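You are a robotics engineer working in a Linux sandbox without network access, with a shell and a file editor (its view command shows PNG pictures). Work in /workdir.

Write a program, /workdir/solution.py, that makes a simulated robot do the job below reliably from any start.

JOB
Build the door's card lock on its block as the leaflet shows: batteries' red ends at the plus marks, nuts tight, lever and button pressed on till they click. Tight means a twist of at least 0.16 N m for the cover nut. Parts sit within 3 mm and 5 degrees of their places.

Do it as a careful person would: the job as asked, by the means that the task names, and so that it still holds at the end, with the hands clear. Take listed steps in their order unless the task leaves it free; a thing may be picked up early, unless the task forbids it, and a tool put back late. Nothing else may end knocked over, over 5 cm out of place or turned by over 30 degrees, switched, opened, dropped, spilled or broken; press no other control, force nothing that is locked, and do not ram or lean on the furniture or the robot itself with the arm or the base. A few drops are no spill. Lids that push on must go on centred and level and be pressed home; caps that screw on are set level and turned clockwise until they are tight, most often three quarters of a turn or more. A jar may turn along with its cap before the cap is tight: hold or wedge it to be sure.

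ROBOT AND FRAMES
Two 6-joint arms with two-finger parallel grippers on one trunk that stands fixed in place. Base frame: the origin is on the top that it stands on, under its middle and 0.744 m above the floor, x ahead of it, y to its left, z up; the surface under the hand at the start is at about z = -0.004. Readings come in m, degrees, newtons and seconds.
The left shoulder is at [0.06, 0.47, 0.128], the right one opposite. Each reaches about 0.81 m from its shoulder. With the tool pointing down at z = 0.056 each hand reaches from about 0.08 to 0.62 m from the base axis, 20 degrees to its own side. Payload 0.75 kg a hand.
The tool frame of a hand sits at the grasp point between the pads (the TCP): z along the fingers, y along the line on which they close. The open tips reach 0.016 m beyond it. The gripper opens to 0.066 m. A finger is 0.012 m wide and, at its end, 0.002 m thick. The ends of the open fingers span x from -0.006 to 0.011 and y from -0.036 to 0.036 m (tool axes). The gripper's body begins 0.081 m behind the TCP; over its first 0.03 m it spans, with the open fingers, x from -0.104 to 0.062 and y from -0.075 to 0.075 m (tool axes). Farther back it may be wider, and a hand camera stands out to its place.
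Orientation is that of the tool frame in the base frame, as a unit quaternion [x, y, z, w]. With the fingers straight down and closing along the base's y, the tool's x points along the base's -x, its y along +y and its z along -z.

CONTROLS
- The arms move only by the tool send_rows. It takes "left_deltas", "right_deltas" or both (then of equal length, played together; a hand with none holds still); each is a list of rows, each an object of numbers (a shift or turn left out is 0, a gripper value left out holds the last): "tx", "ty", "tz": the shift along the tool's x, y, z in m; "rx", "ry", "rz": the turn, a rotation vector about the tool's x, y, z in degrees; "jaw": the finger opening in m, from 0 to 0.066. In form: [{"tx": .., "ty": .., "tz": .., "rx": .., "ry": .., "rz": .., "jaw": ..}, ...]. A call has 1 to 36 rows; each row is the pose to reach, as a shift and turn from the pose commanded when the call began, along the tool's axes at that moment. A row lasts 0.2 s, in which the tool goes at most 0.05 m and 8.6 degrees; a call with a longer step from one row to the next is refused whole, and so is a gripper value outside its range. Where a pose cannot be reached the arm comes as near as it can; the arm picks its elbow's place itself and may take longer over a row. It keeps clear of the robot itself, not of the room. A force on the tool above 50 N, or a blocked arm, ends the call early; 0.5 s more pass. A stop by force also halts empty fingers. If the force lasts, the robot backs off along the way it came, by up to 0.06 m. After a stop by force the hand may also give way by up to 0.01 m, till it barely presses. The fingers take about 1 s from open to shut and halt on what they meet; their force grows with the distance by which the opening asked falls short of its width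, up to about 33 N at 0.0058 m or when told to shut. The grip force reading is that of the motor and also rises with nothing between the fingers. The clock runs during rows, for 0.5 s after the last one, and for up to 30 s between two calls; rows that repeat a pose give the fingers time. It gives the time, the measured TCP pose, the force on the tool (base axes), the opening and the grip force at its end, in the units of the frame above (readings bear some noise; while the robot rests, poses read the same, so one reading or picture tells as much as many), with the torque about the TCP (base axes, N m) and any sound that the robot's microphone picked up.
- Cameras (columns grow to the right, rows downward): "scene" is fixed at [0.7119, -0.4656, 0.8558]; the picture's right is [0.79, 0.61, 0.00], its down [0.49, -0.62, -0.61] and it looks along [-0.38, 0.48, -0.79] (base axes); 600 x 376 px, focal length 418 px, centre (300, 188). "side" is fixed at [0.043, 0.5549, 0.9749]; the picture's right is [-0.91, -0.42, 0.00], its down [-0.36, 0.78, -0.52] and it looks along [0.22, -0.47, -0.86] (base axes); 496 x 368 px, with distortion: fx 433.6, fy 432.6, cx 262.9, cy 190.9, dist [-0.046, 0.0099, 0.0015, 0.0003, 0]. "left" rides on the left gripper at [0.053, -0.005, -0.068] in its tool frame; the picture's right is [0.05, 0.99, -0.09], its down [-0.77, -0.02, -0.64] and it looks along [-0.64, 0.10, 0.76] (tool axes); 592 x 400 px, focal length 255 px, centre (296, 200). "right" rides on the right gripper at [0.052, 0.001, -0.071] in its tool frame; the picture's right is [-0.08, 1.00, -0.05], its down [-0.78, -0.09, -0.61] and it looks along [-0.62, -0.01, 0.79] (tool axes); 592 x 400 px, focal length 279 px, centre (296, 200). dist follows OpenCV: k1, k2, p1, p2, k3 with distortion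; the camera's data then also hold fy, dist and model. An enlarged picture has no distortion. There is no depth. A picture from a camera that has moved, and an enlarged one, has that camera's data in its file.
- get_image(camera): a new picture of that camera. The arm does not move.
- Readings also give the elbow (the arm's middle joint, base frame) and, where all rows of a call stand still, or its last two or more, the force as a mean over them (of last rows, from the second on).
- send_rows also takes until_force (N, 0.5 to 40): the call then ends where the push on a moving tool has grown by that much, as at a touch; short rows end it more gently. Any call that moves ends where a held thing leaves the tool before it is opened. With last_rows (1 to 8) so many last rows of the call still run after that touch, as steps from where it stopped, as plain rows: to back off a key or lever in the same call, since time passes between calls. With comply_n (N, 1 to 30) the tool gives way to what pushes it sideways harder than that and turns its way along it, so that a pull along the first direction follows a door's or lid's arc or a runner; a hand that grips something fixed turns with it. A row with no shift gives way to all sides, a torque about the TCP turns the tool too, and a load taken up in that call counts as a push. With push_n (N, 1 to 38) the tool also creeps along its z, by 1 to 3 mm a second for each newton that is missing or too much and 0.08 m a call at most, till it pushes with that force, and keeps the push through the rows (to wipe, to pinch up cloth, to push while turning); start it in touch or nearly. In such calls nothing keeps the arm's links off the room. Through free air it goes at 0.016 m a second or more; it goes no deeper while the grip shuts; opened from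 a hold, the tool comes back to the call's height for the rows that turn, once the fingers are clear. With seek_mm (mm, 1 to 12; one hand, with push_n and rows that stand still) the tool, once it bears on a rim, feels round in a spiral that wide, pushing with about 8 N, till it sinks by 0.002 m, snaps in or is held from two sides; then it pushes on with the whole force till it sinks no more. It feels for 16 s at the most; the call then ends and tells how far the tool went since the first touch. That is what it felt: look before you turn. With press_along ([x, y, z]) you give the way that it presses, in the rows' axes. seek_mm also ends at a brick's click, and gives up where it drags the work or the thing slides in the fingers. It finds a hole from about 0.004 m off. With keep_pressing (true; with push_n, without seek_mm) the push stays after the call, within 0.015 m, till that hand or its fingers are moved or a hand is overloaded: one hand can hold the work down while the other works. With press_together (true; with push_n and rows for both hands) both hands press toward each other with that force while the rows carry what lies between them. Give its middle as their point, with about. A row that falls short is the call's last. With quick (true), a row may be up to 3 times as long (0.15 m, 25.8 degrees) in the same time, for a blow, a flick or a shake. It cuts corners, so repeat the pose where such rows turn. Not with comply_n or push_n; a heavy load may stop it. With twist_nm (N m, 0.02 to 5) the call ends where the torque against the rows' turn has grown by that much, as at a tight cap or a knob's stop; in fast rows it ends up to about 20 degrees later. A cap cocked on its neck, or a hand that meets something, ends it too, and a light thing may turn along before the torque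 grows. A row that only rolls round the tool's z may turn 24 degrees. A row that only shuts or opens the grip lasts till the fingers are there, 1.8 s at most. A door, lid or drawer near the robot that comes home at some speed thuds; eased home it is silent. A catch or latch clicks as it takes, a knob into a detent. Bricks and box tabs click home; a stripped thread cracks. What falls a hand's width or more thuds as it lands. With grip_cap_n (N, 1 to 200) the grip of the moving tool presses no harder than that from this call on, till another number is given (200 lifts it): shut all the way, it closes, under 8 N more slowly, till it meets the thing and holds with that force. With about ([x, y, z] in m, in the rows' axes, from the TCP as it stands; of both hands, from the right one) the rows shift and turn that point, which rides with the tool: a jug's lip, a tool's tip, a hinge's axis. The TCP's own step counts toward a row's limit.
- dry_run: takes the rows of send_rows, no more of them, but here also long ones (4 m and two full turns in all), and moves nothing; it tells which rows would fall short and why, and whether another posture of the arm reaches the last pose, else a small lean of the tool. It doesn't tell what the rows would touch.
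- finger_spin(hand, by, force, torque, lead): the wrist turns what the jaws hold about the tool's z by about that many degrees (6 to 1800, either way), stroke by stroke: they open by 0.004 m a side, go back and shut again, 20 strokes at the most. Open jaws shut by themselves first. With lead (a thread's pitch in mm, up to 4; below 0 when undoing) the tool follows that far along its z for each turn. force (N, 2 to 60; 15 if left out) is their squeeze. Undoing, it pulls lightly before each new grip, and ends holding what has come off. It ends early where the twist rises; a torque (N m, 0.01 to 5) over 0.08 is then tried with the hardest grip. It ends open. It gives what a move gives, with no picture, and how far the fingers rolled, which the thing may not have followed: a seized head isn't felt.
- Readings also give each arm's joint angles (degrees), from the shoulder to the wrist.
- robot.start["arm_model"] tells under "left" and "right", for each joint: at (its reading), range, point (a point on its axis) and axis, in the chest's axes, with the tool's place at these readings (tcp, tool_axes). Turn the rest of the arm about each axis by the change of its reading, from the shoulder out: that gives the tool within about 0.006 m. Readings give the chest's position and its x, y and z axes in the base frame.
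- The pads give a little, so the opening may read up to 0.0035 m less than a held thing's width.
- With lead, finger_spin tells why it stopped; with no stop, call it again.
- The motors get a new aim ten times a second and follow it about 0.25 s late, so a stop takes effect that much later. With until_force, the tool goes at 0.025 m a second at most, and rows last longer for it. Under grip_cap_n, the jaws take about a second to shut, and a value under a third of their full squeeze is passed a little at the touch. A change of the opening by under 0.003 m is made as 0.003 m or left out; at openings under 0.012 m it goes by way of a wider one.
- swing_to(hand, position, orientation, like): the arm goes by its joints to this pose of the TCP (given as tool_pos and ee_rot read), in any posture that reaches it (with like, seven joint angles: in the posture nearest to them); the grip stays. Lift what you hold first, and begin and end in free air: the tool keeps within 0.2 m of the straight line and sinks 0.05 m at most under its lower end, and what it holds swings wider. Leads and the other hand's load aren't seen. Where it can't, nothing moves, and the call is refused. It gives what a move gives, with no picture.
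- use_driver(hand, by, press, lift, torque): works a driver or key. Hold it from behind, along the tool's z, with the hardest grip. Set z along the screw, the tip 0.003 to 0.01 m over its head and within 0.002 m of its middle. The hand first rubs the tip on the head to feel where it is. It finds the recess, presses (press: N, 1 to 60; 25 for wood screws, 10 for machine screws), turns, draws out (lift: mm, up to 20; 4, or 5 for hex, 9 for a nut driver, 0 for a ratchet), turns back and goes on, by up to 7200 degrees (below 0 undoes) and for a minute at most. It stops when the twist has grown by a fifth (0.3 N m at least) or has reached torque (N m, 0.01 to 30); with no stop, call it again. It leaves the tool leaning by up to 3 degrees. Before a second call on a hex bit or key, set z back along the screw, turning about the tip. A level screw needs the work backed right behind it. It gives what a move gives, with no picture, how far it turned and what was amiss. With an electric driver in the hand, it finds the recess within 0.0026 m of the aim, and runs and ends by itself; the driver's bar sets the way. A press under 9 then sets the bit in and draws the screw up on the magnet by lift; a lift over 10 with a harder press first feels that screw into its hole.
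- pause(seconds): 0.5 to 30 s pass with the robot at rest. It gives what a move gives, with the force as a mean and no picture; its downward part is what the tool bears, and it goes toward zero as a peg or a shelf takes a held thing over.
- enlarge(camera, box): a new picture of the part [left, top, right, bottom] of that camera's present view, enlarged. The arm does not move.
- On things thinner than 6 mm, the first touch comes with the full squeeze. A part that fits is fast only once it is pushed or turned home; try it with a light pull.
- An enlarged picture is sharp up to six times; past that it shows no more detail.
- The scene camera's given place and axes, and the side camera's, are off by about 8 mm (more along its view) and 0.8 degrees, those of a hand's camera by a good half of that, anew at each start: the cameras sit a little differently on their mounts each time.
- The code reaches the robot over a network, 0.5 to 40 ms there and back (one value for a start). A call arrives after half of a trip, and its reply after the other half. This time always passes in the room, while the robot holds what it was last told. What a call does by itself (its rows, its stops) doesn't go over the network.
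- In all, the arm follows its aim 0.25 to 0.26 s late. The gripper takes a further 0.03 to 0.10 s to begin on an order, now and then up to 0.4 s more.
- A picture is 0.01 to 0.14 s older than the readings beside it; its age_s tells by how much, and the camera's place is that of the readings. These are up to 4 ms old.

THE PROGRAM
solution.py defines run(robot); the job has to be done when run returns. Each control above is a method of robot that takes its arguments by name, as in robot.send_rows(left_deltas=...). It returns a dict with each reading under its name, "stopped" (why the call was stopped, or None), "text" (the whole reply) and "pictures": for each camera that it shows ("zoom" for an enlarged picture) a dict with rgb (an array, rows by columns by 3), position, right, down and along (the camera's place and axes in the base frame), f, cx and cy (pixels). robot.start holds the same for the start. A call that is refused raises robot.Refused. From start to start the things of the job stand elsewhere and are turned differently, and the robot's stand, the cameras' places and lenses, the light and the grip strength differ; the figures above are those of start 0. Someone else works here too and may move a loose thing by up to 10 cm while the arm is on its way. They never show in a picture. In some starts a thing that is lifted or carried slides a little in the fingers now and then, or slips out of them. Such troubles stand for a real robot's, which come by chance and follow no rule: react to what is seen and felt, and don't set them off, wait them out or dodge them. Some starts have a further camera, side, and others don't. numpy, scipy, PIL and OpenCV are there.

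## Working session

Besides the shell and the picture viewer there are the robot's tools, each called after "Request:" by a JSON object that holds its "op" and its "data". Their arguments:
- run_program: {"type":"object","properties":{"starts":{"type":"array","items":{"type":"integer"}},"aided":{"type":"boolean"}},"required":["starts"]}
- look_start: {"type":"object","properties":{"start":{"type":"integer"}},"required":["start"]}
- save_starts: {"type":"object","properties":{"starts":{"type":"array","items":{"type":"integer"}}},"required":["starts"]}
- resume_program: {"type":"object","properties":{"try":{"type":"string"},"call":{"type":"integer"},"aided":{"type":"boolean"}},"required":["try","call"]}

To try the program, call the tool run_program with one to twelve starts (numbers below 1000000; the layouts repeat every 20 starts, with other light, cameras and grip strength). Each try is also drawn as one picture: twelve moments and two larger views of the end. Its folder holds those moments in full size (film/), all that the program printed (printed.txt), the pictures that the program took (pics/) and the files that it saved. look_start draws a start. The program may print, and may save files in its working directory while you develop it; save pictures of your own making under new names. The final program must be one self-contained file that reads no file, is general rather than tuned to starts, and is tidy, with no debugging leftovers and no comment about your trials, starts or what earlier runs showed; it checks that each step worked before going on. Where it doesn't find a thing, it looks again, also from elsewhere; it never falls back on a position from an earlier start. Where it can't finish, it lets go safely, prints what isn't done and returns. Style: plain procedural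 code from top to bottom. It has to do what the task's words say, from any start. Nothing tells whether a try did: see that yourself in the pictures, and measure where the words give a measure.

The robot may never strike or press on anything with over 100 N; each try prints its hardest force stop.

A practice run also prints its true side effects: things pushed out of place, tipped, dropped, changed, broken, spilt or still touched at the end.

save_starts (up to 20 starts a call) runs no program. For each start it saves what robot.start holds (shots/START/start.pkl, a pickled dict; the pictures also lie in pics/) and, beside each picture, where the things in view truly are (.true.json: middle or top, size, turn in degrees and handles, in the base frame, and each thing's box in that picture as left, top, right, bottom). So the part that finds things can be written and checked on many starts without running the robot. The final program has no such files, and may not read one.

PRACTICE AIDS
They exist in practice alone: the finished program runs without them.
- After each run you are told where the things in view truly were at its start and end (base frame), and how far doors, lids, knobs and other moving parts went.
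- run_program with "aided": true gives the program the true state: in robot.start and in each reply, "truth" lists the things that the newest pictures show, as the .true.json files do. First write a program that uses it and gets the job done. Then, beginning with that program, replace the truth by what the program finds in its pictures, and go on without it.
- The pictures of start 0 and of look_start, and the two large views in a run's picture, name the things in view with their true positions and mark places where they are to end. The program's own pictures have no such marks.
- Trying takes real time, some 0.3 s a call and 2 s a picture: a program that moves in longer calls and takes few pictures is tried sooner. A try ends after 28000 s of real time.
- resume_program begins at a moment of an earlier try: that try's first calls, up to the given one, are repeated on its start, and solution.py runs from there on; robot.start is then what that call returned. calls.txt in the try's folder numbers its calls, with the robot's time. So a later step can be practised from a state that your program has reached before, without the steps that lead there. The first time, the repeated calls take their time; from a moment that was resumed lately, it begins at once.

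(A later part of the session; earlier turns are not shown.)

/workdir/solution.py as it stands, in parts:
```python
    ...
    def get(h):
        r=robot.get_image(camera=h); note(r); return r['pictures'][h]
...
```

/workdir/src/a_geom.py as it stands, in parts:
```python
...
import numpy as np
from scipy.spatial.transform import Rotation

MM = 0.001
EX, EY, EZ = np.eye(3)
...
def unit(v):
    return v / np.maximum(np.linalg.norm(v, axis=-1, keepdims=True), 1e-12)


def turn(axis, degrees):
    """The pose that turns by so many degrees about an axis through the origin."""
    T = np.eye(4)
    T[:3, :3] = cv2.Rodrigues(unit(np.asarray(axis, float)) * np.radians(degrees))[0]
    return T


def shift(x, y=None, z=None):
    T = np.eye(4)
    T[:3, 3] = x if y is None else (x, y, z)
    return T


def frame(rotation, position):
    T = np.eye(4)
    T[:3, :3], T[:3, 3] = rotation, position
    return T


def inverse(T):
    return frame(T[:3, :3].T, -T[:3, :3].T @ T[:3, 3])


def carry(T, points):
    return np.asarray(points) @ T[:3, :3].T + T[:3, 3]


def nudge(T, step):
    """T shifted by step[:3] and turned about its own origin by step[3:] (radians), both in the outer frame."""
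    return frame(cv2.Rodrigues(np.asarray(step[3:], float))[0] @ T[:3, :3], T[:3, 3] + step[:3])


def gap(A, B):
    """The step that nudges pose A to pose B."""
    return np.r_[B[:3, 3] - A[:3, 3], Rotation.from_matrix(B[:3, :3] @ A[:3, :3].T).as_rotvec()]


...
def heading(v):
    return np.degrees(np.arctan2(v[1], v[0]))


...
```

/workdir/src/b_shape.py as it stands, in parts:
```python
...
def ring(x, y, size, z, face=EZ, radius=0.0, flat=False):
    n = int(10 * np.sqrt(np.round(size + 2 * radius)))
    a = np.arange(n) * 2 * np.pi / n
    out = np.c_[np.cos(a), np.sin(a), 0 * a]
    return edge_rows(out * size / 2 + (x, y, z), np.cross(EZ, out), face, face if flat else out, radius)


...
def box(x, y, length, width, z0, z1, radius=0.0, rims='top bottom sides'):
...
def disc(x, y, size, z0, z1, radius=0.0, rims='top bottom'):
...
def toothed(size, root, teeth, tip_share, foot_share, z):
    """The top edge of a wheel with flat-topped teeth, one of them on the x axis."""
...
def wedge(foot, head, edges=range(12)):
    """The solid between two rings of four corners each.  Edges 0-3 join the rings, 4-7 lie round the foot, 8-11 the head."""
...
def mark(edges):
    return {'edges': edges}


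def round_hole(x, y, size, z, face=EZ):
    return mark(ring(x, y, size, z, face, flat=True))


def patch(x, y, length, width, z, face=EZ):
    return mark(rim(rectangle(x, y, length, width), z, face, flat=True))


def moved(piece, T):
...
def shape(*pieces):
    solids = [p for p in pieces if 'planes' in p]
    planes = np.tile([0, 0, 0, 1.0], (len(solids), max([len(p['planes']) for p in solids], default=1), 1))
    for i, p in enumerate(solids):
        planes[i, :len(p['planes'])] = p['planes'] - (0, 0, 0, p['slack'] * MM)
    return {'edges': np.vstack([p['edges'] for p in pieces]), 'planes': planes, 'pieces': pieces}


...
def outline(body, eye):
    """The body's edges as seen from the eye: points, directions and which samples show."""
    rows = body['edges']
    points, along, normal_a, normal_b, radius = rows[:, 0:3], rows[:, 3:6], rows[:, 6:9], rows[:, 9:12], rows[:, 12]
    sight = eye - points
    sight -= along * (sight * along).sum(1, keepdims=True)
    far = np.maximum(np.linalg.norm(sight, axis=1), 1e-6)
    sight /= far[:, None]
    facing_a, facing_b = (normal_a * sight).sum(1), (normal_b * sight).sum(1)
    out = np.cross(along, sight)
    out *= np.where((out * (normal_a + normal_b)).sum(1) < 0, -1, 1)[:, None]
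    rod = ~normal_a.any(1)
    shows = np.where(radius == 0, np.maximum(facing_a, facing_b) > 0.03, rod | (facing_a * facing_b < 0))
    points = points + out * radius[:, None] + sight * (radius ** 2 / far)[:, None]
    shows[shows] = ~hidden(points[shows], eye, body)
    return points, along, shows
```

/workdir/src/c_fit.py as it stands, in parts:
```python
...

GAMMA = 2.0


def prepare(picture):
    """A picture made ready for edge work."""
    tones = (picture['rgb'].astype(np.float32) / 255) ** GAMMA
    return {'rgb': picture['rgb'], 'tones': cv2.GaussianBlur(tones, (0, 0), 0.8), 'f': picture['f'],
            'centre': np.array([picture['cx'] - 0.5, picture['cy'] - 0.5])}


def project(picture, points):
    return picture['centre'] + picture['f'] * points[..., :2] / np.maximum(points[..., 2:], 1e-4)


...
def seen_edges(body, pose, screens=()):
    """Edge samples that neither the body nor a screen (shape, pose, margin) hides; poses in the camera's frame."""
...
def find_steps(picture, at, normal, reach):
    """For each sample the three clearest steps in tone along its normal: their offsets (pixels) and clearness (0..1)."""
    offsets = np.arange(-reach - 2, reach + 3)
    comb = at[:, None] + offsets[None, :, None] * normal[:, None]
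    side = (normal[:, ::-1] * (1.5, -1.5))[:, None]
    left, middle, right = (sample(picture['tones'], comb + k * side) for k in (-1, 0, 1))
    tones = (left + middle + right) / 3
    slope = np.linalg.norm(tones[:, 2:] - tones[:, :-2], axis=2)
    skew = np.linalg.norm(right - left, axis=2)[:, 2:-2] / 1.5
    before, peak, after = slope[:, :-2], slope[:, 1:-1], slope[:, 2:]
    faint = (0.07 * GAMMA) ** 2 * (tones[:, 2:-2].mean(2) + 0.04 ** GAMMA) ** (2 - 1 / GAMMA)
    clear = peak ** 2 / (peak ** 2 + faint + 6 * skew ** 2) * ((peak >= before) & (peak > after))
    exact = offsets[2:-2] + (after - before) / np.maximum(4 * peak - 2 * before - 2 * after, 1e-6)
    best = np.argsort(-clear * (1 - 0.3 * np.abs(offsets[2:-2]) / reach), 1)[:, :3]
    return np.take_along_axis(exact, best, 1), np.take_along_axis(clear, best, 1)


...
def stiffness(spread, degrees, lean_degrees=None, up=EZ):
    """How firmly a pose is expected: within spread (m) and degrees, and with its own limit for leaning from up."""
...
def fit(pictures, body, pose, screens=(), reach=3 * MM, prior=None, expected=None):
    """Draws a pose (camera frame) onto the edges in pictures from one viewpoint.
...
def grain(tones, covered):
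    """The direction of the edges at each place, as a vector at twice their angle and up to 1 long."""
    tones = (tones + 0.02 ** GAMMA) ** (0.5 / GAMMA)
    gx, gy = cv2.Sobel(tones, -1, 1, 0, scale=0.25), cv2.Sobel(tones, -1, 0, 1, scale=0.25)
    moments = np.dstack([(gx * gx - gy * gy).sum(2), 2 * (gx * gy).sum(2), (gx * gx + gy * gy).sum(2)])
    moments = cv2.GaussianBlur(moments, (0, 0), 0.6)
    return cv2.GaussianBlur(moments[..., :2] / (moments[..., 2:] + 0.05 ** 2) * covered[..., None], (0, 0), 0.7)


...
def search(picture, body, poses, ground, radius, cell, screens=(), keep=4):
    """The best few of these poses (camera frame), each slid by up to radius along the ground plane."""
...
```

View /workdir/v/a.png

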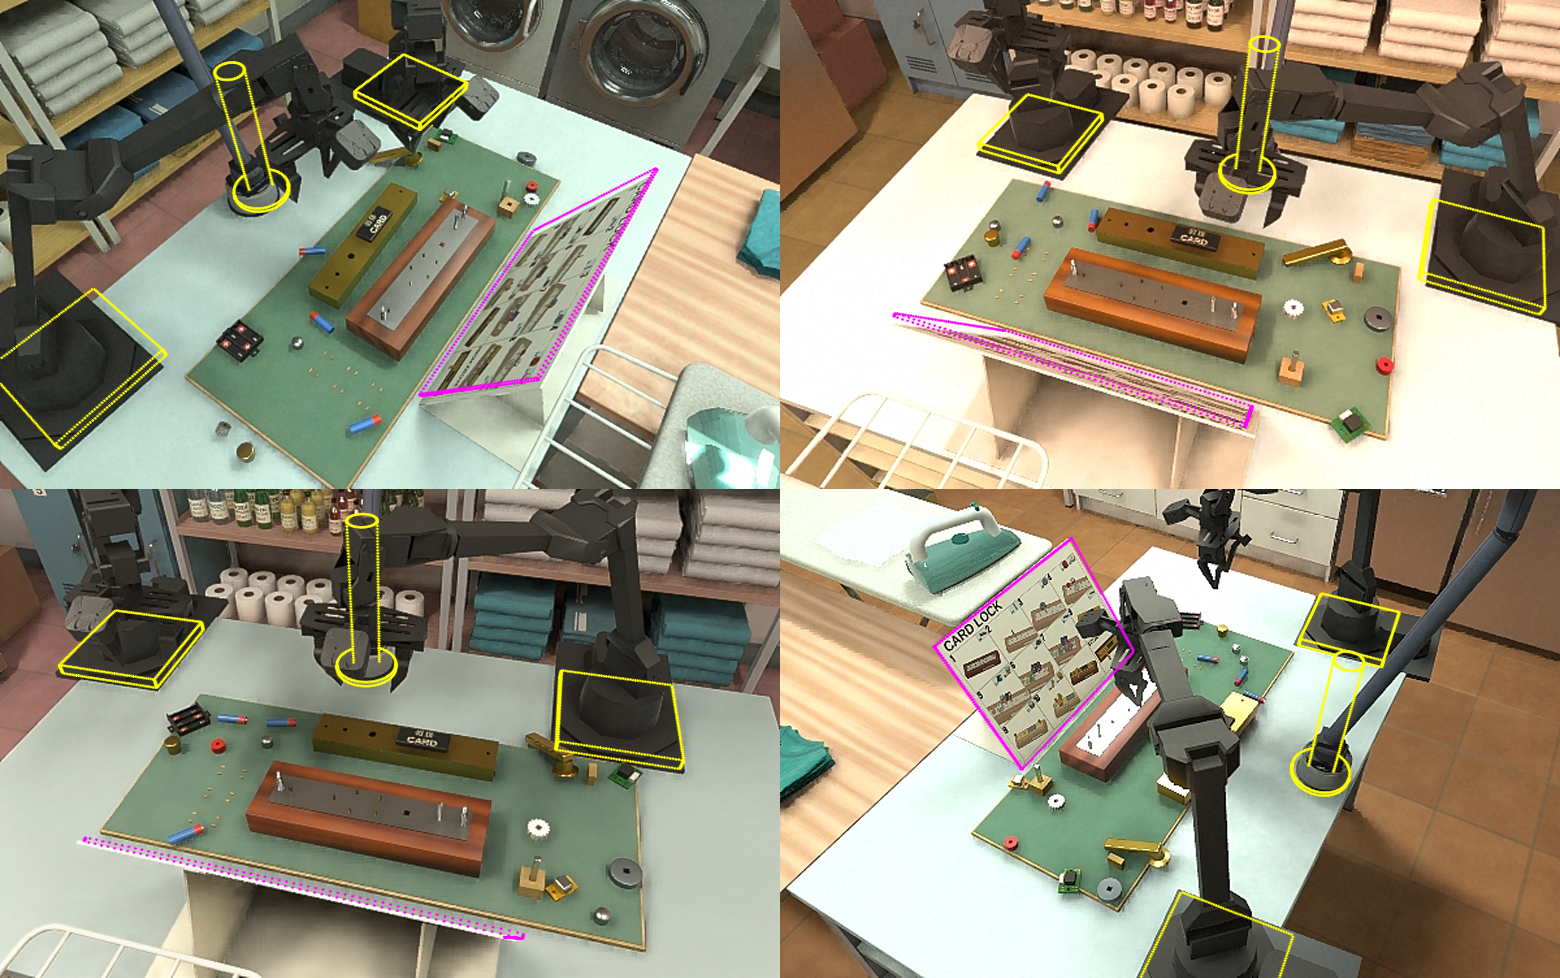

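```bash
cd /workdir
python3 - <<'E'
s=open('src/b_shape.py').read()
s=s.replace('''    points = points + out * radius[:, None] + sight * (radius ** 2 / far)[:, None]
''','''    shows &= far > 1.2 * np.abs(radius)
    graze = np.clip(radius / far, -1, 1)
    points = points + radius[:, None] * (out * np.sqrt(1 - graze ** 2)[:, None] + sight * graze[:, None])
''')
s=s.replace('''def patch(x''','''def band(size, z):
    """A line drawn round a cylinder."""
    rows = ring(0, 0, size, z)
    rows[:, 6:9] = rows[:, 9:12]
    return mark(rows)


def patch(x''')
open('src/b_shape.py','w').write(s)
s=open('src/c_fit.py').read()
s=s.replace("GAMMA = 2.0\n\n\n","").replace(" ** GAMMA\n"," ** 2\n").replace("faint = (0.07 * GAMMA) ** 2 * (tones[:, 2:-2].mean(2) + 0.04 ** GAMMA) ** (2 - 1 / GAMMA)","faint = 0.02 * (tones[:, 2:-2].mean(2) + 0.0016) ** 1.5").replace("(tones + 0.02 ** GAMMA) ** (0.5 / GAMMA)","np.sqrt(np.sqrt(tones + 0.0004))")
s=s.replace('"""A picture made ready for edge work."""','"""A picture made ready for edge work, its tones in proportion to the light."""')
open('src/c_fit.py','w').write(s)
E
cat > src/d_parts.py <<'E'

# ---------------------------------------------------------------- the lock's parts and the work board
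# The block's frame has its origin on the middle of the steel plate, x towards the battery end and the label at -y.
# Each part's frame sits at its foot and is turned as the part is in the finished lock.

BOARD_TOP, TABLE_TOP, COVER_TOP = -46, -57, 29
SPINDLE_X, BOLT_X, STUD_X, HOLDER_X, SLOT_PITCH = -55, -102, 136, 87, 17.8


def pin(x, y, size, height, tip, foot=0):
    return [disc(x, y, size, foot, height - 2, rims='' if foot else 'bottom'), round_hole(x, y, tip, height)]


BLOCK = shape(
    box(0, 0, 340, 110, BOARD_TOP, -2, 1.5, 'top sides'), box(0, 0, 292.1, 55.1, -2, 0, 0, 'top'),
    patch(SPINDLE_X, 0, 8.7, 8.7, 0), *pin(BOLT_X, 0, 5.9, 38, 3.6),
    *[p for x in (-STUD_X, STUD_X) for p in [disc(x, 0, 8.9, 0, 26), *pin(x, 0, 4.9, 39, 3, 26)]],
    *[p for x, y in ((-12, 14), (-12, -14), (24, 18), (24, -18), (53.5, 0), (120.5, 0)) for p in pin(x, y, 3.9, 9, 1.6)])
BOARD = shape(box(0, -61, 780, 327, TABLE_TOP, BOARD_TOP))
FIXTURES = shape(
    box(-240, 48, 32, 32, BOARD_TOP, BOARD_TOP + 22), box(-315, -176, 12, 28, BOARD_TOP, BOARD_TOP + 22),
    *[box(x, y + side, 6, 3, BOARD_TOP, BOARD_TOP + 3) for x in (225, 263) for y in (-52, -1, 49) for side in (-7.5, 7.5)])
LEAFLET = shape(moved(box(0, 25, 426, 50, 0, 302), shift(0, 110 * MM, TABLE_TOP * MM) @ turn(EX, -30)))
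ROBOT_FEET = shape(disc(0, 0, 120, -20, 60), *[p for y in (470, -470) for p in (box(55, y, 215, 210, -20, 24), disc(60, y, 150, 0, 190))])


def holder_shape():
    pieces = [box(0, 0, 54.4, 54, 0, 3.7, 0, 'bottom')]
    for side in (1, -1):
        pieces += [box(side * 27.25, 0, 2.6, 54.1, 0, 15.4), box(0, side * 26.2, 52, 1.7, 0, 10.3, 0, 'top'),
                   box(0, side * 8.9, 52, 2.45, 0, 10.1, 0, 'top'), box(side * 33.2, 0, 9.2, 15.2, 0, 3.3, 0, 'top'),
                   round_hole(side * 33.5, 0, 6, 3.3)]
    for y, plus in ((SLOT_PITCH, 17.2), (0, -17.2), (-SLOT_PITCH, 17.2)):
        pieces += [patch(plus, y, 13.5, 11.2, 3.8), patch(-plus, y, 8.4, 2.2, 3.8)]
    return shape(*pieces)


def grip(width, low, height, yaws, x=0, y=0):
    """A way to hold a part: the fingers close at these yaws, bear on it at this height and reach down to low."""
    return {'width': width * MM, 'low': low * MM, 'at': np.array([x, y, height]) * MM, 'yaws': yaws}


ALONG, ACROSS, ROUND = (0, 180), (90, 270), tuple(np.arange(0, 360, 15))

# period: the turn about z that leaves a part as it was, 0 for any.  middle: its middle (mm).
PARTS = {
    'spindle': {
        'body': shape(box(0, 0, 7.7, 7.7, 0, 68, 0, 'sides bottom'), patch(0, 0, 7.3, 7.3, 68)),
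        'period': 90, 'middle': (0, 0, 34), 'grips': [grip(8, 50, 58, ALONG + ACROSS)]},
    'cassette': {
        'body': shape(disc(0, 0, 43.8, 0, 11.2, rims='bottom'), round_hole(0, 0, 42.5, 12), patch(0, 0, 8.7, 8.7, 12)),
        'period': 90, 'middle': (0, 0, 6), 'grips': [grip(44, 2, 7, ROUND)]},
    'bush': {
        'body': shape(disc(0, 0, 24, 0, 13), round_hole(0, 0, 6.85, 13)),
        'period': 0, 'middle': (0, 0, 6.5), 'grips': [grip(24, 2.5, 8, ROUND)]},
    'wheel': {
        'body': shape(disc(0, 0, 31, 0, 12, rims=''), toothed(32.1, 28.15, 16, 0.26, 0.75, 12), patch(0, 0, 8.7, 8.7, 12)),
        'period': 90, 'middle': (0, 0, 6), 'grips': [grip(31, 2, 7, tuple(np.arange(11.25, 360, 22.5)))]},
    'motor': {
        'body': shape(box(0, 0, 21.8, 39.8, 0, 5.8), box(0, 0, 21.8, 18.8, 5.9, 21, 3.85), round_hole(0, 14.05, 5.65, 5.8),
                      round_hole(0, -14.05, 5.65, 5.8)),
        'period': 180, 'middle': (0, 0, 10.5), 'grips': [grip(19, 10, 14.5, ALONG), grip(22, 8, 13.5, ACROSS)]},
    'circuit': {
        'body': shape(box(0, 0, 35.6, 47.7, 0, 4), box(-2, 0, 18, 22, 4, 17, 1), box(13.5, 0, 6.8, 17.8, 4, 10.9),
                      round_hole(0, 18, 5.9, 4), round_hole(0, -18, 5.9, 4),
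                      *[patch(x, y, 4.1, 2.1, 4.9) for x in (-14, -8, 10) for y in (-20, -15, 15, 20)]),
        'period': 360, 'middle': (0, 0, 8.5), 'grips': [grip(22, 7, 12, ALONG, -2)]},
    'holder': {
        'body': holder_shape(), 'period': 360, 'middle': (0, 0, 7.7), 'grips': [grip(54, 2, 6.5, ALONG)]},
    'battery': {
        'body': shape(*[moved(p, shift(0, 0, 7 * MM) @ turn(EY, 90)) for p in (disc(0, 0, 14, -24.45, 24.45), band(14, 12.55))]),
        'period': 360, 'middle': (0, 0, 7), 'grips': [grip(14, 3.5, 7, ALONG)]},
    'cover': {
        'body': shape(box(0, 0, 300.2, 63.1, 0, 30.8), box(29, 0, 82, 36, 30.5, 41.8, 3.1), round_hole(-STUD_X, 0, 6.4, 30.8),
                      round_hole(STUD_X, 0, 6.4, 30.8), round_hole(BOLT_X, 0, 8.8, 30.8), round_hole(SPINDLE_X, 0, 13.3, 30.8)),
        'period': 360, 'middle': (0, 0, 21), 'grips': [grip(36, 32.5, 36.5, ALONG, 4)]},
    'nut': {
        'body': shape(disc(0, 0, 19.8, 0, 14.2, rims='bottom'), toothed(20.1, 19.15, 24, 0.26, 0.8, 14.2), round_hole(0, 0, 17.85, 14.2),
                      round_hole(0, 0, 5.6, 0, -EZ)),
        'period': 0, 'middle': (0, 0, 8.5), 'grips': [grip(20, 3, 8.5, ROUND)]},
    'lever': {
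        'body': shape(disc(0, 0, 41.4, 0, 4), disc(0, 0, 23.8, 7.5, 22, rims='bottom'), box(0, -44.8, 20.2, 110.6, 21.8, 35.4, 3.1)),
        'period': 360, 'middle': (0, -39.5, 18), 'grips': [grip(20, 23, 29, ACROSS, 0, -22)]},
    'button': {
        'body': shape(disc(0, 0, 21.9, 0, 12, rims='bottom'), disc(0, 0, 25.8, 12.5, 22.7, 1.5), round_hole(0, 0, 6.6, 0, -EZ)),
        'period': 0, 'middle': (0, 0, 11.5), 'grips': [grip(26, 10, 17, ROUND)]},
}


def finger_shape(opening):
    """The ends of the two fingers, in the tool's frame."""
    pieces = []
    for side in (1, -1):
        ends = np.array([[8.65, 0, 16], [-1.2, -0.1, 15.9], [-1.2, 1.4, 15.9], [8.65, 1.5, 16],
                         [17.75, 0.25, -20], [-14.2, 3.5, -20], [-14.2, 17.85, -20], [15.5, 17.85, -20]])
        ends = (ends + (0, opening / 2 / MM, 0)) * (1, side, 1)
        pieces.append(wedge(ends[:4], ends[4:], (0, 1, 3, 4, 7)))
    return shape(*pieces)


def finger_bulk(opening):
    """The whole fingers with their pads, a little fuller than they are."""
    pieces = []
    for side in (1, -1):
        rings = [np.array([[x1, 0, z], [x0, 0, z], [x0, y, z], [x1, y, z]]) for x0, x1, y, z in
                 ((-6, 9, 2, 16), (-15, 18, 19, -20), (-20, 38, 34, -32), (-34, 38, 40, -81))]
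        rings = [(r + (0, opening / 2 / MM, 0)) * (1, side, 1) for r in rings]
        pieces += [wedge(a, b) for a, b in zip(rings, rings[1:])]
    return shape(*pieces)
E
cat > src/e_arm.py <<'E'

# ---------------------------------------------------------------- the arms

UPPER_ARM, FOREARM, HAND_LENGTH, ELBOW_SET = np.hypot(0.06, 0.3), 0.3, 0.1997, np.degrees(np.arctan2(0.06, 0.3))
JOINT_LOW, JOINT_HIGH = np.array([-170, -100, 8, -170, 8, -171]), np.array([170, 67, 174, 170, 122, 171])
DOWN = turn(EY, 180)
OPEN = 0.066


class Trouble(Exception):
    """A step went wrong in a way that calls for a fresh look and another attempt."""


def spin(axis, degrees):
    c, s = np.cos(np.radians(degrees)), np.sin(np.radians(degrees))
    return np.array([[c, -s, 0], [s, c, 0], [0, 0, 1]] if axis == 'z' else [[c, 0, s], [0, 1, 0], [-s, 0, c]])


def forward(arm, q):
    """The tool's pose that the robot reckons from six joint angles."""
    waist = spin('z', arm['sense'] * q[0])
    forearm = waist @ spin('y', q[1] + q[2])
    tool = forearm @ spin('z', arm['sense'] * q[3]) @ spin('y', q[4]) @ spin('z', arm['sense'] * q[5])
    upper = waist @ spin('y', q[1] + ELBOW_SET)
    return frame(tool, arm['shoulder'] + upper[:, 2] * UPPER_ARM + forearm[:, 2] * FOREARM + tool[:, 2] * HAND_LENGTH)


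def backward(arm, T):
    """The joint angles for a reckoned pose, elbow up; beyond reach, those of the stretched arm."""
    wrist = T[:3, 3] - T[:3, 2] * HAND_LENGTH - arm['shoulder']
    far, waist = np.linalg.norm(wrist), heading(wrist)
    line_of_sight = np.degrees(np.arccos(wrist[2] / far))
    upper, lower = (np.degrees(np.arccos(np.clip((a * a + far * far - b * b) / (2 * a * far), -1, 1)))
                    for a, b in ((UPPER_ARM, FOREARM), (FOREARM, UPPER_ARM)))
    rest = (spin('z', waist) @ spin('y', line_of_sight + lower)).T @ T[:3, :3]
    return np.array([arm['sense'] * waist, line_of_sight - upper - ELBOW_SET, upper + lower + ELBOW_SET,
                     arm['sense'] * heading(rest[:2, 2]), np.degrees(np.arccos(np.clip(rest[2, 2], -1, 1))),
                     arm['sense'] * heading((-rest[2, 0], rest[2, 1]))])


def tool_at(arm, q=None):
    """Where the tool truly is at these joint readings (by default the present ones)."""
    return shift(arm['base']) @ forward(arm, (arm['q'] if q is None else q) + arm['offsets'])


def joints_for(arm, T):
    return backward(arm, shift(-arm['base']) @ T) - arm['offsets']


def joint_room(q):
    """How many degrees the joints are from their limits; a nearly stretched elbow counts as one."""
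    return min((q - JOINT_LOW).min(), (JOINT_HIGH - q).min(), q[2] - 32)


def softness(arm, q):
    """By how many degrees each joint sags under the arm's weight, and by how many its friction holds it back."""
    forearm = np.sin(np.radians(q[1] + q[2]))
    tool = forward(arm, q * (0, 1, 1, 1, 1, 1))[0, 2]
    elbow_load = FOREARM * forearm + 0.08 * tool
    shoulder_load = elbow_load + 1.3 * UPPER_ARM * np.sin(np.radians(q[1] + ELBOW_SET))
    sag = np.array([0, 2.1 * shoulder_load, 1.4 * elbow_load, 0, 0, 0])
    return sag, np.array([0.12, 0.1 + 0.55 * abs(sag[1]), 0.42, 0.15, 0.25, 0.15])


def new_arm(robot, name):
    start, picture = robot.start, robot.start['pictures'][name]
    side = 1 if name == 'left' else -1
    arm = {'robot': robot, 'name': name, 'side': side, 'sense': -side, 'shoulder': np.array([0.06, 0.47 * side, 0.128]),
           'offsets': np.zeros(6), 'base': np.zeros(3), 'held': None, 'jaw': start[name + '_opening'],
           'lens': {key: picture[key] for key in ('f', 'cx', 'cy')}, 'size': np.array(picture['rgb'].shape[1::-1]),
           'lag': np.zeros((6, 2)), 'doubt': np.tile(np.diag([0.3, 0.1]) ** 2, (6, 1, 1)), 'way': np.zeros(6)}
    read(arm, start)
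    axes = Rotation.from_matrix(np.column_stack([picture['right'], picture['down'], picture['along']])).as_matrix()
    arm['mount'] = inverse(forward(arm, arm['q'])) @ frame(axes, picture['position'])
    lose_track(arm)
    return arm


def read(arm, reply):
    name = arm['name']
    rough = forward(arm, np.delete(reply[name + '_joint angles'], 2))
    arm['q'] = backward(arm, frame(rough[:3, :3], reply[name + '_tool_pos']))
    arm['opening'], arm['force'] = reply[name + '_opening'], np.array(reply[name + '_force'])
    return reply


def aim_for(arm, q, way):
    """The command that brings the joints to q when they come to it in these directions."""
    sag, friction = softness(arm, q)
    return q - sag - arm['lag'][:, 0] + way * (friction + arm['lag'][:, 1])


def lose_track(arm):
    """After the robot has changed its own command, reckons that command from the readings."""
    arm['command'] = aim_for(arm, arm['q'], arm['way'])
    arm['doubt'][:, 0, 0] += 0.3 ** 2


def learn_lag(arm, travel):
    """Updates each moved joint's sag and friction from where it came to rest (a small Kalman filter)."""
    surprise = aim_for(arm, arm['q'], arm['way']) - arm['command']
    for j in np.flatnonzero(travel > 0):
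        doubt, seen = arm['doubt'][j], np.array([1, -arm['way'][j]])
        doubt += np.diag([0.03, 0.01]) ** 2 * (1 + min(np.linalg.norm(travel), 60) / 3)
        gain = doubt @ seen / (seen @ doubt @ seen + 0.06 ** 2)
        arm['lag'][j] += gain * surprise[j]
        doubt -= np.outer(gain, seen @ doubt)


def rows_between(start, poses):
    """Rows, as send_rows takes them, from a commanded pose to further ones."""
    steps = [gap(np.eye(4), inverse(start) @ T) for T in poses]
    return [dict(zip(('tx', 'ty', 'tz', 'rx', 'ry', 'rz'), map(float, np.r_[s[:3], np.degrees(s[3:])]))) for s in steps]


def send(arm, rows, **options):
    try:
        return read(arm, arm['robot'].send_rows(**{arm['name'] + '_deltas': rows}, **options))
    except arm['robot'].Refused as refusal:
        raise Trouble(f'a move was refused ({refusal})')


def follow(arm, path, free=True, **options):
    """Takes the joints through a list of readings, a row each, making up for their sag and friction.

    free says that nothing is touched on the way.  Gives the last reply."""
    first, aims, q = arm['q'], [], arm['q']
    command, way = arm['command'], arm['way'].copy()
    stirred = np.abs(np.array(path) - first).max(0) > 0.04
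    for goal in path:
        turning = stirred & (np.abs(goal - q) > 1e-3)
        way = np.where(turning, np.sign(goal - q), way)
        if not aims:
            aims.append(np.where(turning, aim_for(arm, q, way), command))
        aims.append(np.where(stirred, aim_for(arm, goal, way), command))
        q = goal
    aims.append(aims[-1])
    while aims:
        some, aims = aims[:36], aims[36:]
        reply = send(arm, rows_between(forward(arm, arm['command']), [forward(arm, a) for a in some]), **options)
        arm['command'], arm['way'] = some[-1], way
        if reply['stopped']:
            lose_track(arm)
            return reply
    if free:
        learn_lag(arm, np.abs(np.array(path) - first).max(0) * stirred)
    return reply


def eased(count):
    """Shares of a way, one for each row, that start and end gently."""
    steps = np.minimum(np.minimum(np.arange(count) + 1, 0.6 * np.arange(count, 0, -1)), 2)
    return np.cumsum(steps) / steps.sum()


def straight(arm, goal, pace=0.012):
    """Joint readings along the straight line to a pose, at about pace metres a row."""
    start = tool_at(arm)
    step = gap(start, goal)
    count = int(max(np.linalg.norm(step[:3]) / pace, np.degrees(np.linalg.norm(step[3:])) / 4) * 1.2) + 2
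    path = [joints_for(arm, nudge(start, step * share)) for share in eased(count)]
    if min(map(joint_room, path)) < min(joint_room(arm['q']), 0) - 3 or np.abs(np.diff([arm['q'], *path], axis=0)).max() > 25:
        raise Trouble('a pose is out of reach')
    return path


def sweep(arm, start, goal):
    """Joint readings evenly from one posture to another."""
    poses = [forward(arm, start + (goal - start) * share) for share in np.linspace(0, 1, 7)]
    steps = np.array([gap(a, b) for a, b in zip(poses, poses[1:])])
    rows = 6 * max(np.linalg.norm(steps[:, :3], axis=1).max() / 0.03, np.degrees(np.linalg.norm(steps[:, 3:], axis=1).max()) / 6.5)
    return [start + (goal - start) * share for share in eased(int(rows) + 3)]


def glide(arm, goal, pace=0.012, free=True, **options):
    return follow(arm, straight(arm, goal, pace), free, **options)


def set_jaw(arm, opening, **options):
    arm['jaw'] = float(np.clip(opening, 0, OPEN))
    return send(arm, [{'jaw': arm['jaw']}] * 2, **options)
E
cat > src/f_look.py <<'E'

# ---------------------------------------------------------------- looking through the hand cameras

def camera_at(arm):
    return tool_at(arm) @ arm['mount']


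def snap(arm, points=None, most=6.0):
    """A picture from the hand's camera; given points (base frame), enlarged to the part of the view that holds them."""
    robot, name, size = arm['robot'], arm['name'], arm['size']
    if points is None:
        return prepare(robot.get_image(camera=name)['pictures'][name])
    lens = {'f': arm['lens']['f'], 'centre': np.array([arm['lens']['cx'], arm['lens']['cy']])}
    at = np.clip(project(lens, carry(inverse(camera_at(arm)), points)), 0, size)
    half = size / 2 * np.clip((np.ptp(at, axis=0) / size).max(), 1 / most, 0.95)
    middle = np.clip((at.min(0) + at.max(0)) / 2, half, size - half)
    return prepare(robot.enlarge(camera=name, box=[float(v) for v in (*(middle - half), *(middle + half))])['pictures']['zoom'])


def around(points, margin):
    """The points, each pushed out by a margin along all three axes."""
    return (np.reshape(points, (-1, 1, 3)) + np.vstack([np.eye(3), -np.eye(3)]) * margin).reshape(-1, 3)


def finger_screen(arm):
    return finger_bulk(arm['opening']), inverse(arm['mount']), 1.0 * MM


def find_mount(arm):
    """Corrects the camera's given place on the gripper from the look of the fingers."""
    fingers, given = finger_shape(arm['opening']), inverse(arm['mount'])
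    pictures = [snap(arm, around(carry(tool_at(arm), fingers['edges'][:, :3]), 6 * MM), 2.0)]
    facing = frame(np.diag([1, -1, -1]), carry(given, (0, 0, 0.012)))
    tries = search(pictures[0], fingers, [shift(0, 0, d * MM) @ given for d in range(-20, 21, 2)], facing, 0.016, 0.5 * MM, keep=8)
    fits = [fit(pictures, fingers, pose, reach=2 * MM, prior=stiffness(0.01, 0.4), expected=given) for _, pose in tries]
    pose, share, _ = max(fits, key=lambda f: f[1], default=(given, 0, None))
    if share > 0.45:
        arm['mount'] = inverse(pose)
    return share > 0.45


def find_block(arm, picture, guess, radius, yaws):
    """The block's pose in the camera's frame, sought round a guess (base frame), with its share and firmness."""
    seen, screens = inverse(camera_at(arm)) @ guess, [finger_screen(arm)]
    tries = search(picture, BLOCK, [seen @ turn(EZ, yaw) for yaw in yaws], seen, radius, max(radius / 45, 1.5 * MM), screens, 6)
    fits = [fit([picture], BLOCK, pose, screens, min(12 * MM, radius / 2)) for _, pose in tries]
    return max(fits, key=lambda f: f[1], default=(seen, 0, None))


def calibrate_arms(work):
    """Finds the joints' offsets, the shoulders' shifts and the block's pose that best explain all views of the block."""
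    arms, first = list(work['arms'].values()), work['block']

    def misses(x):
        for arm, y in zip(arms, x[:18].reshape(2, 9)):
            arm['offsets'], arm['base'] = y[:6], y[6:] * MM
        work['block'] = nudge(first, np.r_[x[18:21] * MM, 0, 0, np.radians(x[21])])
        steps = np.array([gap(work['block'], tool_at(arm, q) @ arm['mount'] @ seen) for arm, q, seen in work['views']])
        steps = steps / np.r_[[0.7 * MM] * 3, np.radians([0.3, 0.3, 0.15])]
        return np.r_[steps.ravel(), x[:18] / np.tile([0.7, 0.7, 0.7, 2.5, 2.5, 3, 2, 2, 1.5], 2)]

    start = np.r_[np.concatenate([np.r_[arm['offsets'], arm['base'] / MM] for arm in arms]), np.zeros(4)]
    misses(least_squares(misses, start, loss='soft_l1', f_scale=2).x)
E
sed -i 's/^from scipy.spatial.transform import Rotation/from scipy.optimize import least_squares\nfrom scipy.spatial.transform import Rotation/' src/a_geom.py
sed -i "s#\[a-c\]_#[a-y]_#" dev/base.py
cat > dev/build.py <<'E'
import sys,glob
s='\n'.join(open(f).read() for f in sorted(glob.glob('/workdir/src/*.py')))
for f in sys.argv[1:]: s+='\n'+open(f).read()
open('/workdir/solution.py','w').write(s); compile(s,'solution.py','exec'); print(len(s.splitlines()),'lines')
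E
cat > dev/hooks.py <<'E'
import pickle, time, traceback
np.set_printoptions(precision=2,suppress=True,linewidth=200)
LOG=open('log.txt','w'); STATE={'n':0,'t':0,'calls':0,'truth':{}}; MOVES=[]
def log(*a): print(f"[{STATE['calls']}]",*a,file=LOG,flush=True)
def mmdeg(g): return np.r_[g[:3]*1000,np.degrees(g[3:])]
def drawn(pic,items,screens=(),tag=''):
    im=cv2.cvtColor(pic['rgb'],cv2.COLOR_RGB2BGR); cols=[(255,0,255),(0,255,255),(255,255,0),(0,128,255),(0,255,0)]
    for k,it in enumerate(items):
        body,pose=it[:2]; P,A,_=seen_edges(body,pose,it[2] if len(it)>2 else screens); P=carry(pose,P); at=project(pic,P)
        for u,z in zip(at,P[:,2]):
            if z>0 and np.abs(u).max()<5000: cv2.circle(im,(int(round(u[0]*16)),int(round(u[1]*16))),12,cols[k%5],-1,cv2.LINE_AA,4)
    STATE['n']+=1; name=f"o{STATE['calls']:04d}_{STATE['n']:03d}_{tag}.jpg"; cv2.imwrite(name,np.ascontiguousarray(im[::-1,::-1]),[1,88]); return name
class Spy:
    def __init__(s,r): s.r=r; s.start=r.start; s.Refused=r.Refused
    def __getattr__(s,k):
        f=getattr(s.r,k)
        def g(**kw):
            STATE['calls']+=1; r=f(**kw); STATE['last']=r
            if r.get('truth'): STATE['truth']=r['truth']
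            if 't' in r: STATE['t']=r['t']
            if k not in('get_image','enlarge'):
                extra=[l for l in r['text'].splitlines() if not l.startswith(('t:','left_','right_','chest'))]
                if r.get('stopped') or any(o in kw for o in('seek_mm','push_n','torque')) or 'sound' in r['text'].lower(): log('   reply',k,{a:b for a,b in kw.items() if 'deltas' not in a},r.get('stopped'),' | '.join(extra)[:400])
            return r
        return g
_learn=learn_lag
def learn_lag(arm,travel):
    MOVES.append((arm['name'],arm['q'].copy(),arm['command'].copy(),arm['way'].copy(),travel.copy(),aim_for(arm,arm['q'],arm['way'])-arm['command'],arm['held'] is not None)); _learn(arm,travel)
E
cat > dev/x1.py <<'E'
def view_pose(arm,target,yaw,tilt,far,roll=0):
    R=turn(EZ,yaw)@turn(EX,roll)@turn(EY,tilt)@DOWN; ray=unit(np.array([0,-0.38,1.]))
    return shift(target-(R@arm['mount']@shift(ray*far))[:3,3])@R
def run(robot):
    robot=Spy(robot); arms={n:new_arm(robot,n) for n in ('left','right')}
    work={'arms':arms,'views':[],'block':shift(0.4,0.03,0.052)@turn(EZ,-90)}
    for arm in arms.values():
        park=shift(0.25,0.33*arm['side'],0.2)@turn(EZ,-40*arm['side'])@DOWN
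        follow(arm,sweep(arm,arm['q'],joints_for(arm,park))); m0=arm['mount']; log(arm['name'],find_mount(arm),mmdeg(gap(m0,arm['mount'])))
    for arm in arms.values():
        s=arm['side']; q0=arm['q']
        for k,(x,yaw,tilt,far,roll) in enumerate(((60,-10,-10,.29,0),(60,-70,-20,.26,0),(100,-120,-5,.24,10),(80,-30,-30,.24,-15),(90,30,0,.24,-15),(70,-40,0,.21,-20))):
            T=view_pose(arm,carry(work['block'],(-s*x*MM,0,0)),yaw*s,tilt,far,roll*s); q=joints_for(arm,T)
            if joint_room(q)<0: log('skip',k,q); continue
            follow(arm,sweep(arm,arm['q'],q)); pic=snap(arm); wide=not work['views']
            X,share,_=find_block(arm,pic,work['block'],0.13 if wide else 0.04,range(-21,22,3) if wide else range(-8,9,2))
            log(k,T[:3,3],share,mmdeg(gap(work['block'],camera_at(arm)@X)))
            if share>0.42:
                work['views'].append((arm,arm['q'],X))
                if wide: B=camera_at(arm)@X; work['block']=shift(B[:3,3])@turn(EZ,heading(B[:3,0]))
                calibrate_arms(work)
        log(arm['offsets'],arm['base']*1000,work['block'][:3,3]*1000,heading(work['block'][:3,0]))
        if s>0:
            T0=shift(carry(work['block'],(-0.055,0,0.065)))@turn(EZ,-60)@turn(EY,-12)@DOWN
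            follow(arm,sweep(arm,arm['q'],joints_for(arm,shift(0,0,.04)@T0))); glide(arm,T0); rng=np.random.default_rng(0)
            def seen():
                pic=snap(arm,around(carry(work['block'],(-0.055,0,0)),0.05)); X,sh,_=fit([pic],BLOCK,inverse(camera_at(arm))@work['block'],[finger_screen(arm)],3*MM)
                return work['block']@inverse(X)@inverse(arm['mount']),sh
            V,sh=seen()
            for i in range(24):
                goal=shift(rng.normal(size=3)*(2*MM))@T0 if i%3==0 else goal
                want=tool_at(arm)@inverse(V)@goal; glide(arm,want); V,sh=seen()
                log(i,round(sh,2),'vision',mmdeg(gap(goal,V)),'read',mmdeg(gap(want,tool_at(arm))),'dq',arm['q']-joints_for(arm,want))
            glide(arm,shift(0,0,.08)@T0); log(arm['lag'].T)
        follow(arm,sweep(arm,arm['q'],q0))
    pickle.dump(MOVES,open('moves.pkl','wb'))
E
python3 dev/build.py dev/hooks.py dev/x1.py
```

```text
831 lines
```

Request:
{"op": "run_program", "data": {"starts": [2,5]}}

```text
start 2: the program ran to its end; ended at 98 s after 80 calls; force stops 0; side effects: none; picture: runs/014_start2/film.png
truly, at the start (base frame, m): square spindle middle [0.431, 0.189, 0.038], turned -87.0 degrees; spring cassette middle [0.281, 0.296, 0.01], turned -85.0 degrees; clutch wheel middle [0.314, 0.163, 0.01], turned 20.0 degrees; bolt bush middle [0.364, 0.32, 0.01], turned -162.0 degrees; lock motor middle [0.291, 0.226, 0.014], turned -49.0 degrees; reader circuit middle [0.475, 0.291, 0.012], turned -127.0 degrees; battery holder middle [0.458, -0.395, 0.011], turned -132.0 degrees; lock battery middle [0.224, -0.371, 0.011], turned -169.0 degrees; lock battery middle [0.37, -0.332, 0.011], turned 3.0 degrees; lock battery middle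 [0.259, -0.241, 0.011], turned 20.0 degrees; lock cover middle [0.255, -0.065, 0.025], turned 94.0 degrees; cover nut middle [0.288, -0.302, 0.012], turned 133.0 degrees; cover nut middle [0.342, -0.408, 0.012], turned -128.0 degrees; bolt button middle [0.373, -0.39, 0.015], turned 91.0 degrees; lock lever middle [0.19, 0.175, 0.016], turned 31.0 degrees; lock block middle [0.4, -0.054, 0.046], turned -86.0 degrees
truly, at the end (base frame, m): square spindle middle [0.431, 0.189, 0.038], turned -87.0 degrees; spring cassette middle [0.281, 0.296, 0.01], turned -85.0 degrees; clutch wheel middle [0.314, 0.163, 0.01], turned 20.0 degrees; bolt bush middle [0.364, 0.32, 0.01], turned -162.0 degrees; lock motor middle [0.291, 0.226, 0.014], turned -49.0 degrees; reader circuit middle [0.475, 0.291, 0.012], turned -127.0 degrees; battery holder middle [0.458, -0.395, 0.011], turned -132.0 degrees; lock battery middle [0.224, -0.371, 0.011], turned -169.0 degrees; lock battery middle [0.37, -0.332, 0.011], turned 3.0 degrees; lock battery middle [0.259, -0.241, 0.011], turned 20.0 degrees; lock cover middle [0.255, -0.065, 0.025], turned 94.0 degrees; cover nut middle [0.288, -0.302, 0.012], turned 133.0 degrees; cover nut middle [0.342, -0.408, 0.012], turned -128.0 degrees; bolt button middle [0.373, -0.39, 0.015], turned 91.0 degrees; lock lever middle [0.19, 0.175, 0.016], turned 31.0 degrees; door lock work board middle [0.34, -0.058, 0.009], turned -86.0 degrees

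start 5: the program ran to its end; ended at 93 s after 78 calls; force stops 0; side effects: none; picture: runs/014_start5/film.png
truly, at the start (base frame, m): square spindle middle [0.447, 0.348, 0.038], turned 7.0 degrees; spring cassette middle [0.399, 0.474, 0.01], turned -90.0 degrees; clutch wheel middle [0.35, 0.352, 0.01], turned -31.0 degrees; bolt bush middle [0.294, -0.179, 0.01], turned -94.0 degrees; lock motor middle [0.442, 0.389, 0.014], turned -136.0 degrees; reader circuit middle [0.204, 0.482, 0.012], turned 58.0 degrees; battery holder middle [0.243, -0.258, 0.011], turned -41.0 degrees; lock battery middle [0.216, -0.096, 0.01], turned 104.0 degrees; lock battery middle [0.225, -0.182, 0.01], turned 94.0 degrees; lock battery middle [0.475, -0.147, 0.01], turned 132.0 degrees; lock cover middle [0.232, 0.127, 0.025], turned 89.0 degrees; cover nut middle [0.475, 0.441, 0.012], turned 114.0 degrees; cover nut middle [0.267, -0.103, 0.012], turned 96.0 degrees; bolt button middle [0.314, -0.25, 0.015], turned -128.0 degrees; lock lever middle [0.189, 0.362, 0.013], turned -54.0 degrees; lock block middle [0.393, 0.109, 0.046], turned -91.0 degrees
truly, at the end (base frame, m): square spindle middle [0.447, 0.348, 0.038], turned 7.0 degrees; spring cassette middle [0.399, 0.474, 0.01], turned -90.0 degrees; clutch wheel middle [0.35, 0.352, 0.01], turned -31.0 degrees; bolt bush middle [0.294, -0.179, 0.01], turned -94.0 degrees; lock motor middle [0.442, 0.389, 0.014], turned -136.0 degrees; reader circuit middle [0.204, 0.482, 0.012], turned 58.0 degrees; battery holder middle [0.243, -0.258, 0.011], turned -41.0 degrees; lock battery middle [0.216, -0.096, 0.01], turned 104.0 degrees; lock battery middle [0.225, -0.182, 0.01], turned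 94.0 degrees; lock battery middle [0.475, -0.147, 0.01], turned 132.0 degrees; lock cover middle [0.232, 0.127, 0.025], turned 89.0 degrees; cover nut middle [0.475, 0.441, 0.012], turned 114.0 degrees; cover nut middle [0.267, -0.103, 0.012], turned 96.0 degrees; bolt button middle [0.314, -0.25, 0.015], turned -128.0 degrees; lock lever middle [0.189, 0.362, 0.013], turned -54.0 degrees; door lock work board middle [0.333, 0.11, 0.009], turned -91.0 degrees
```

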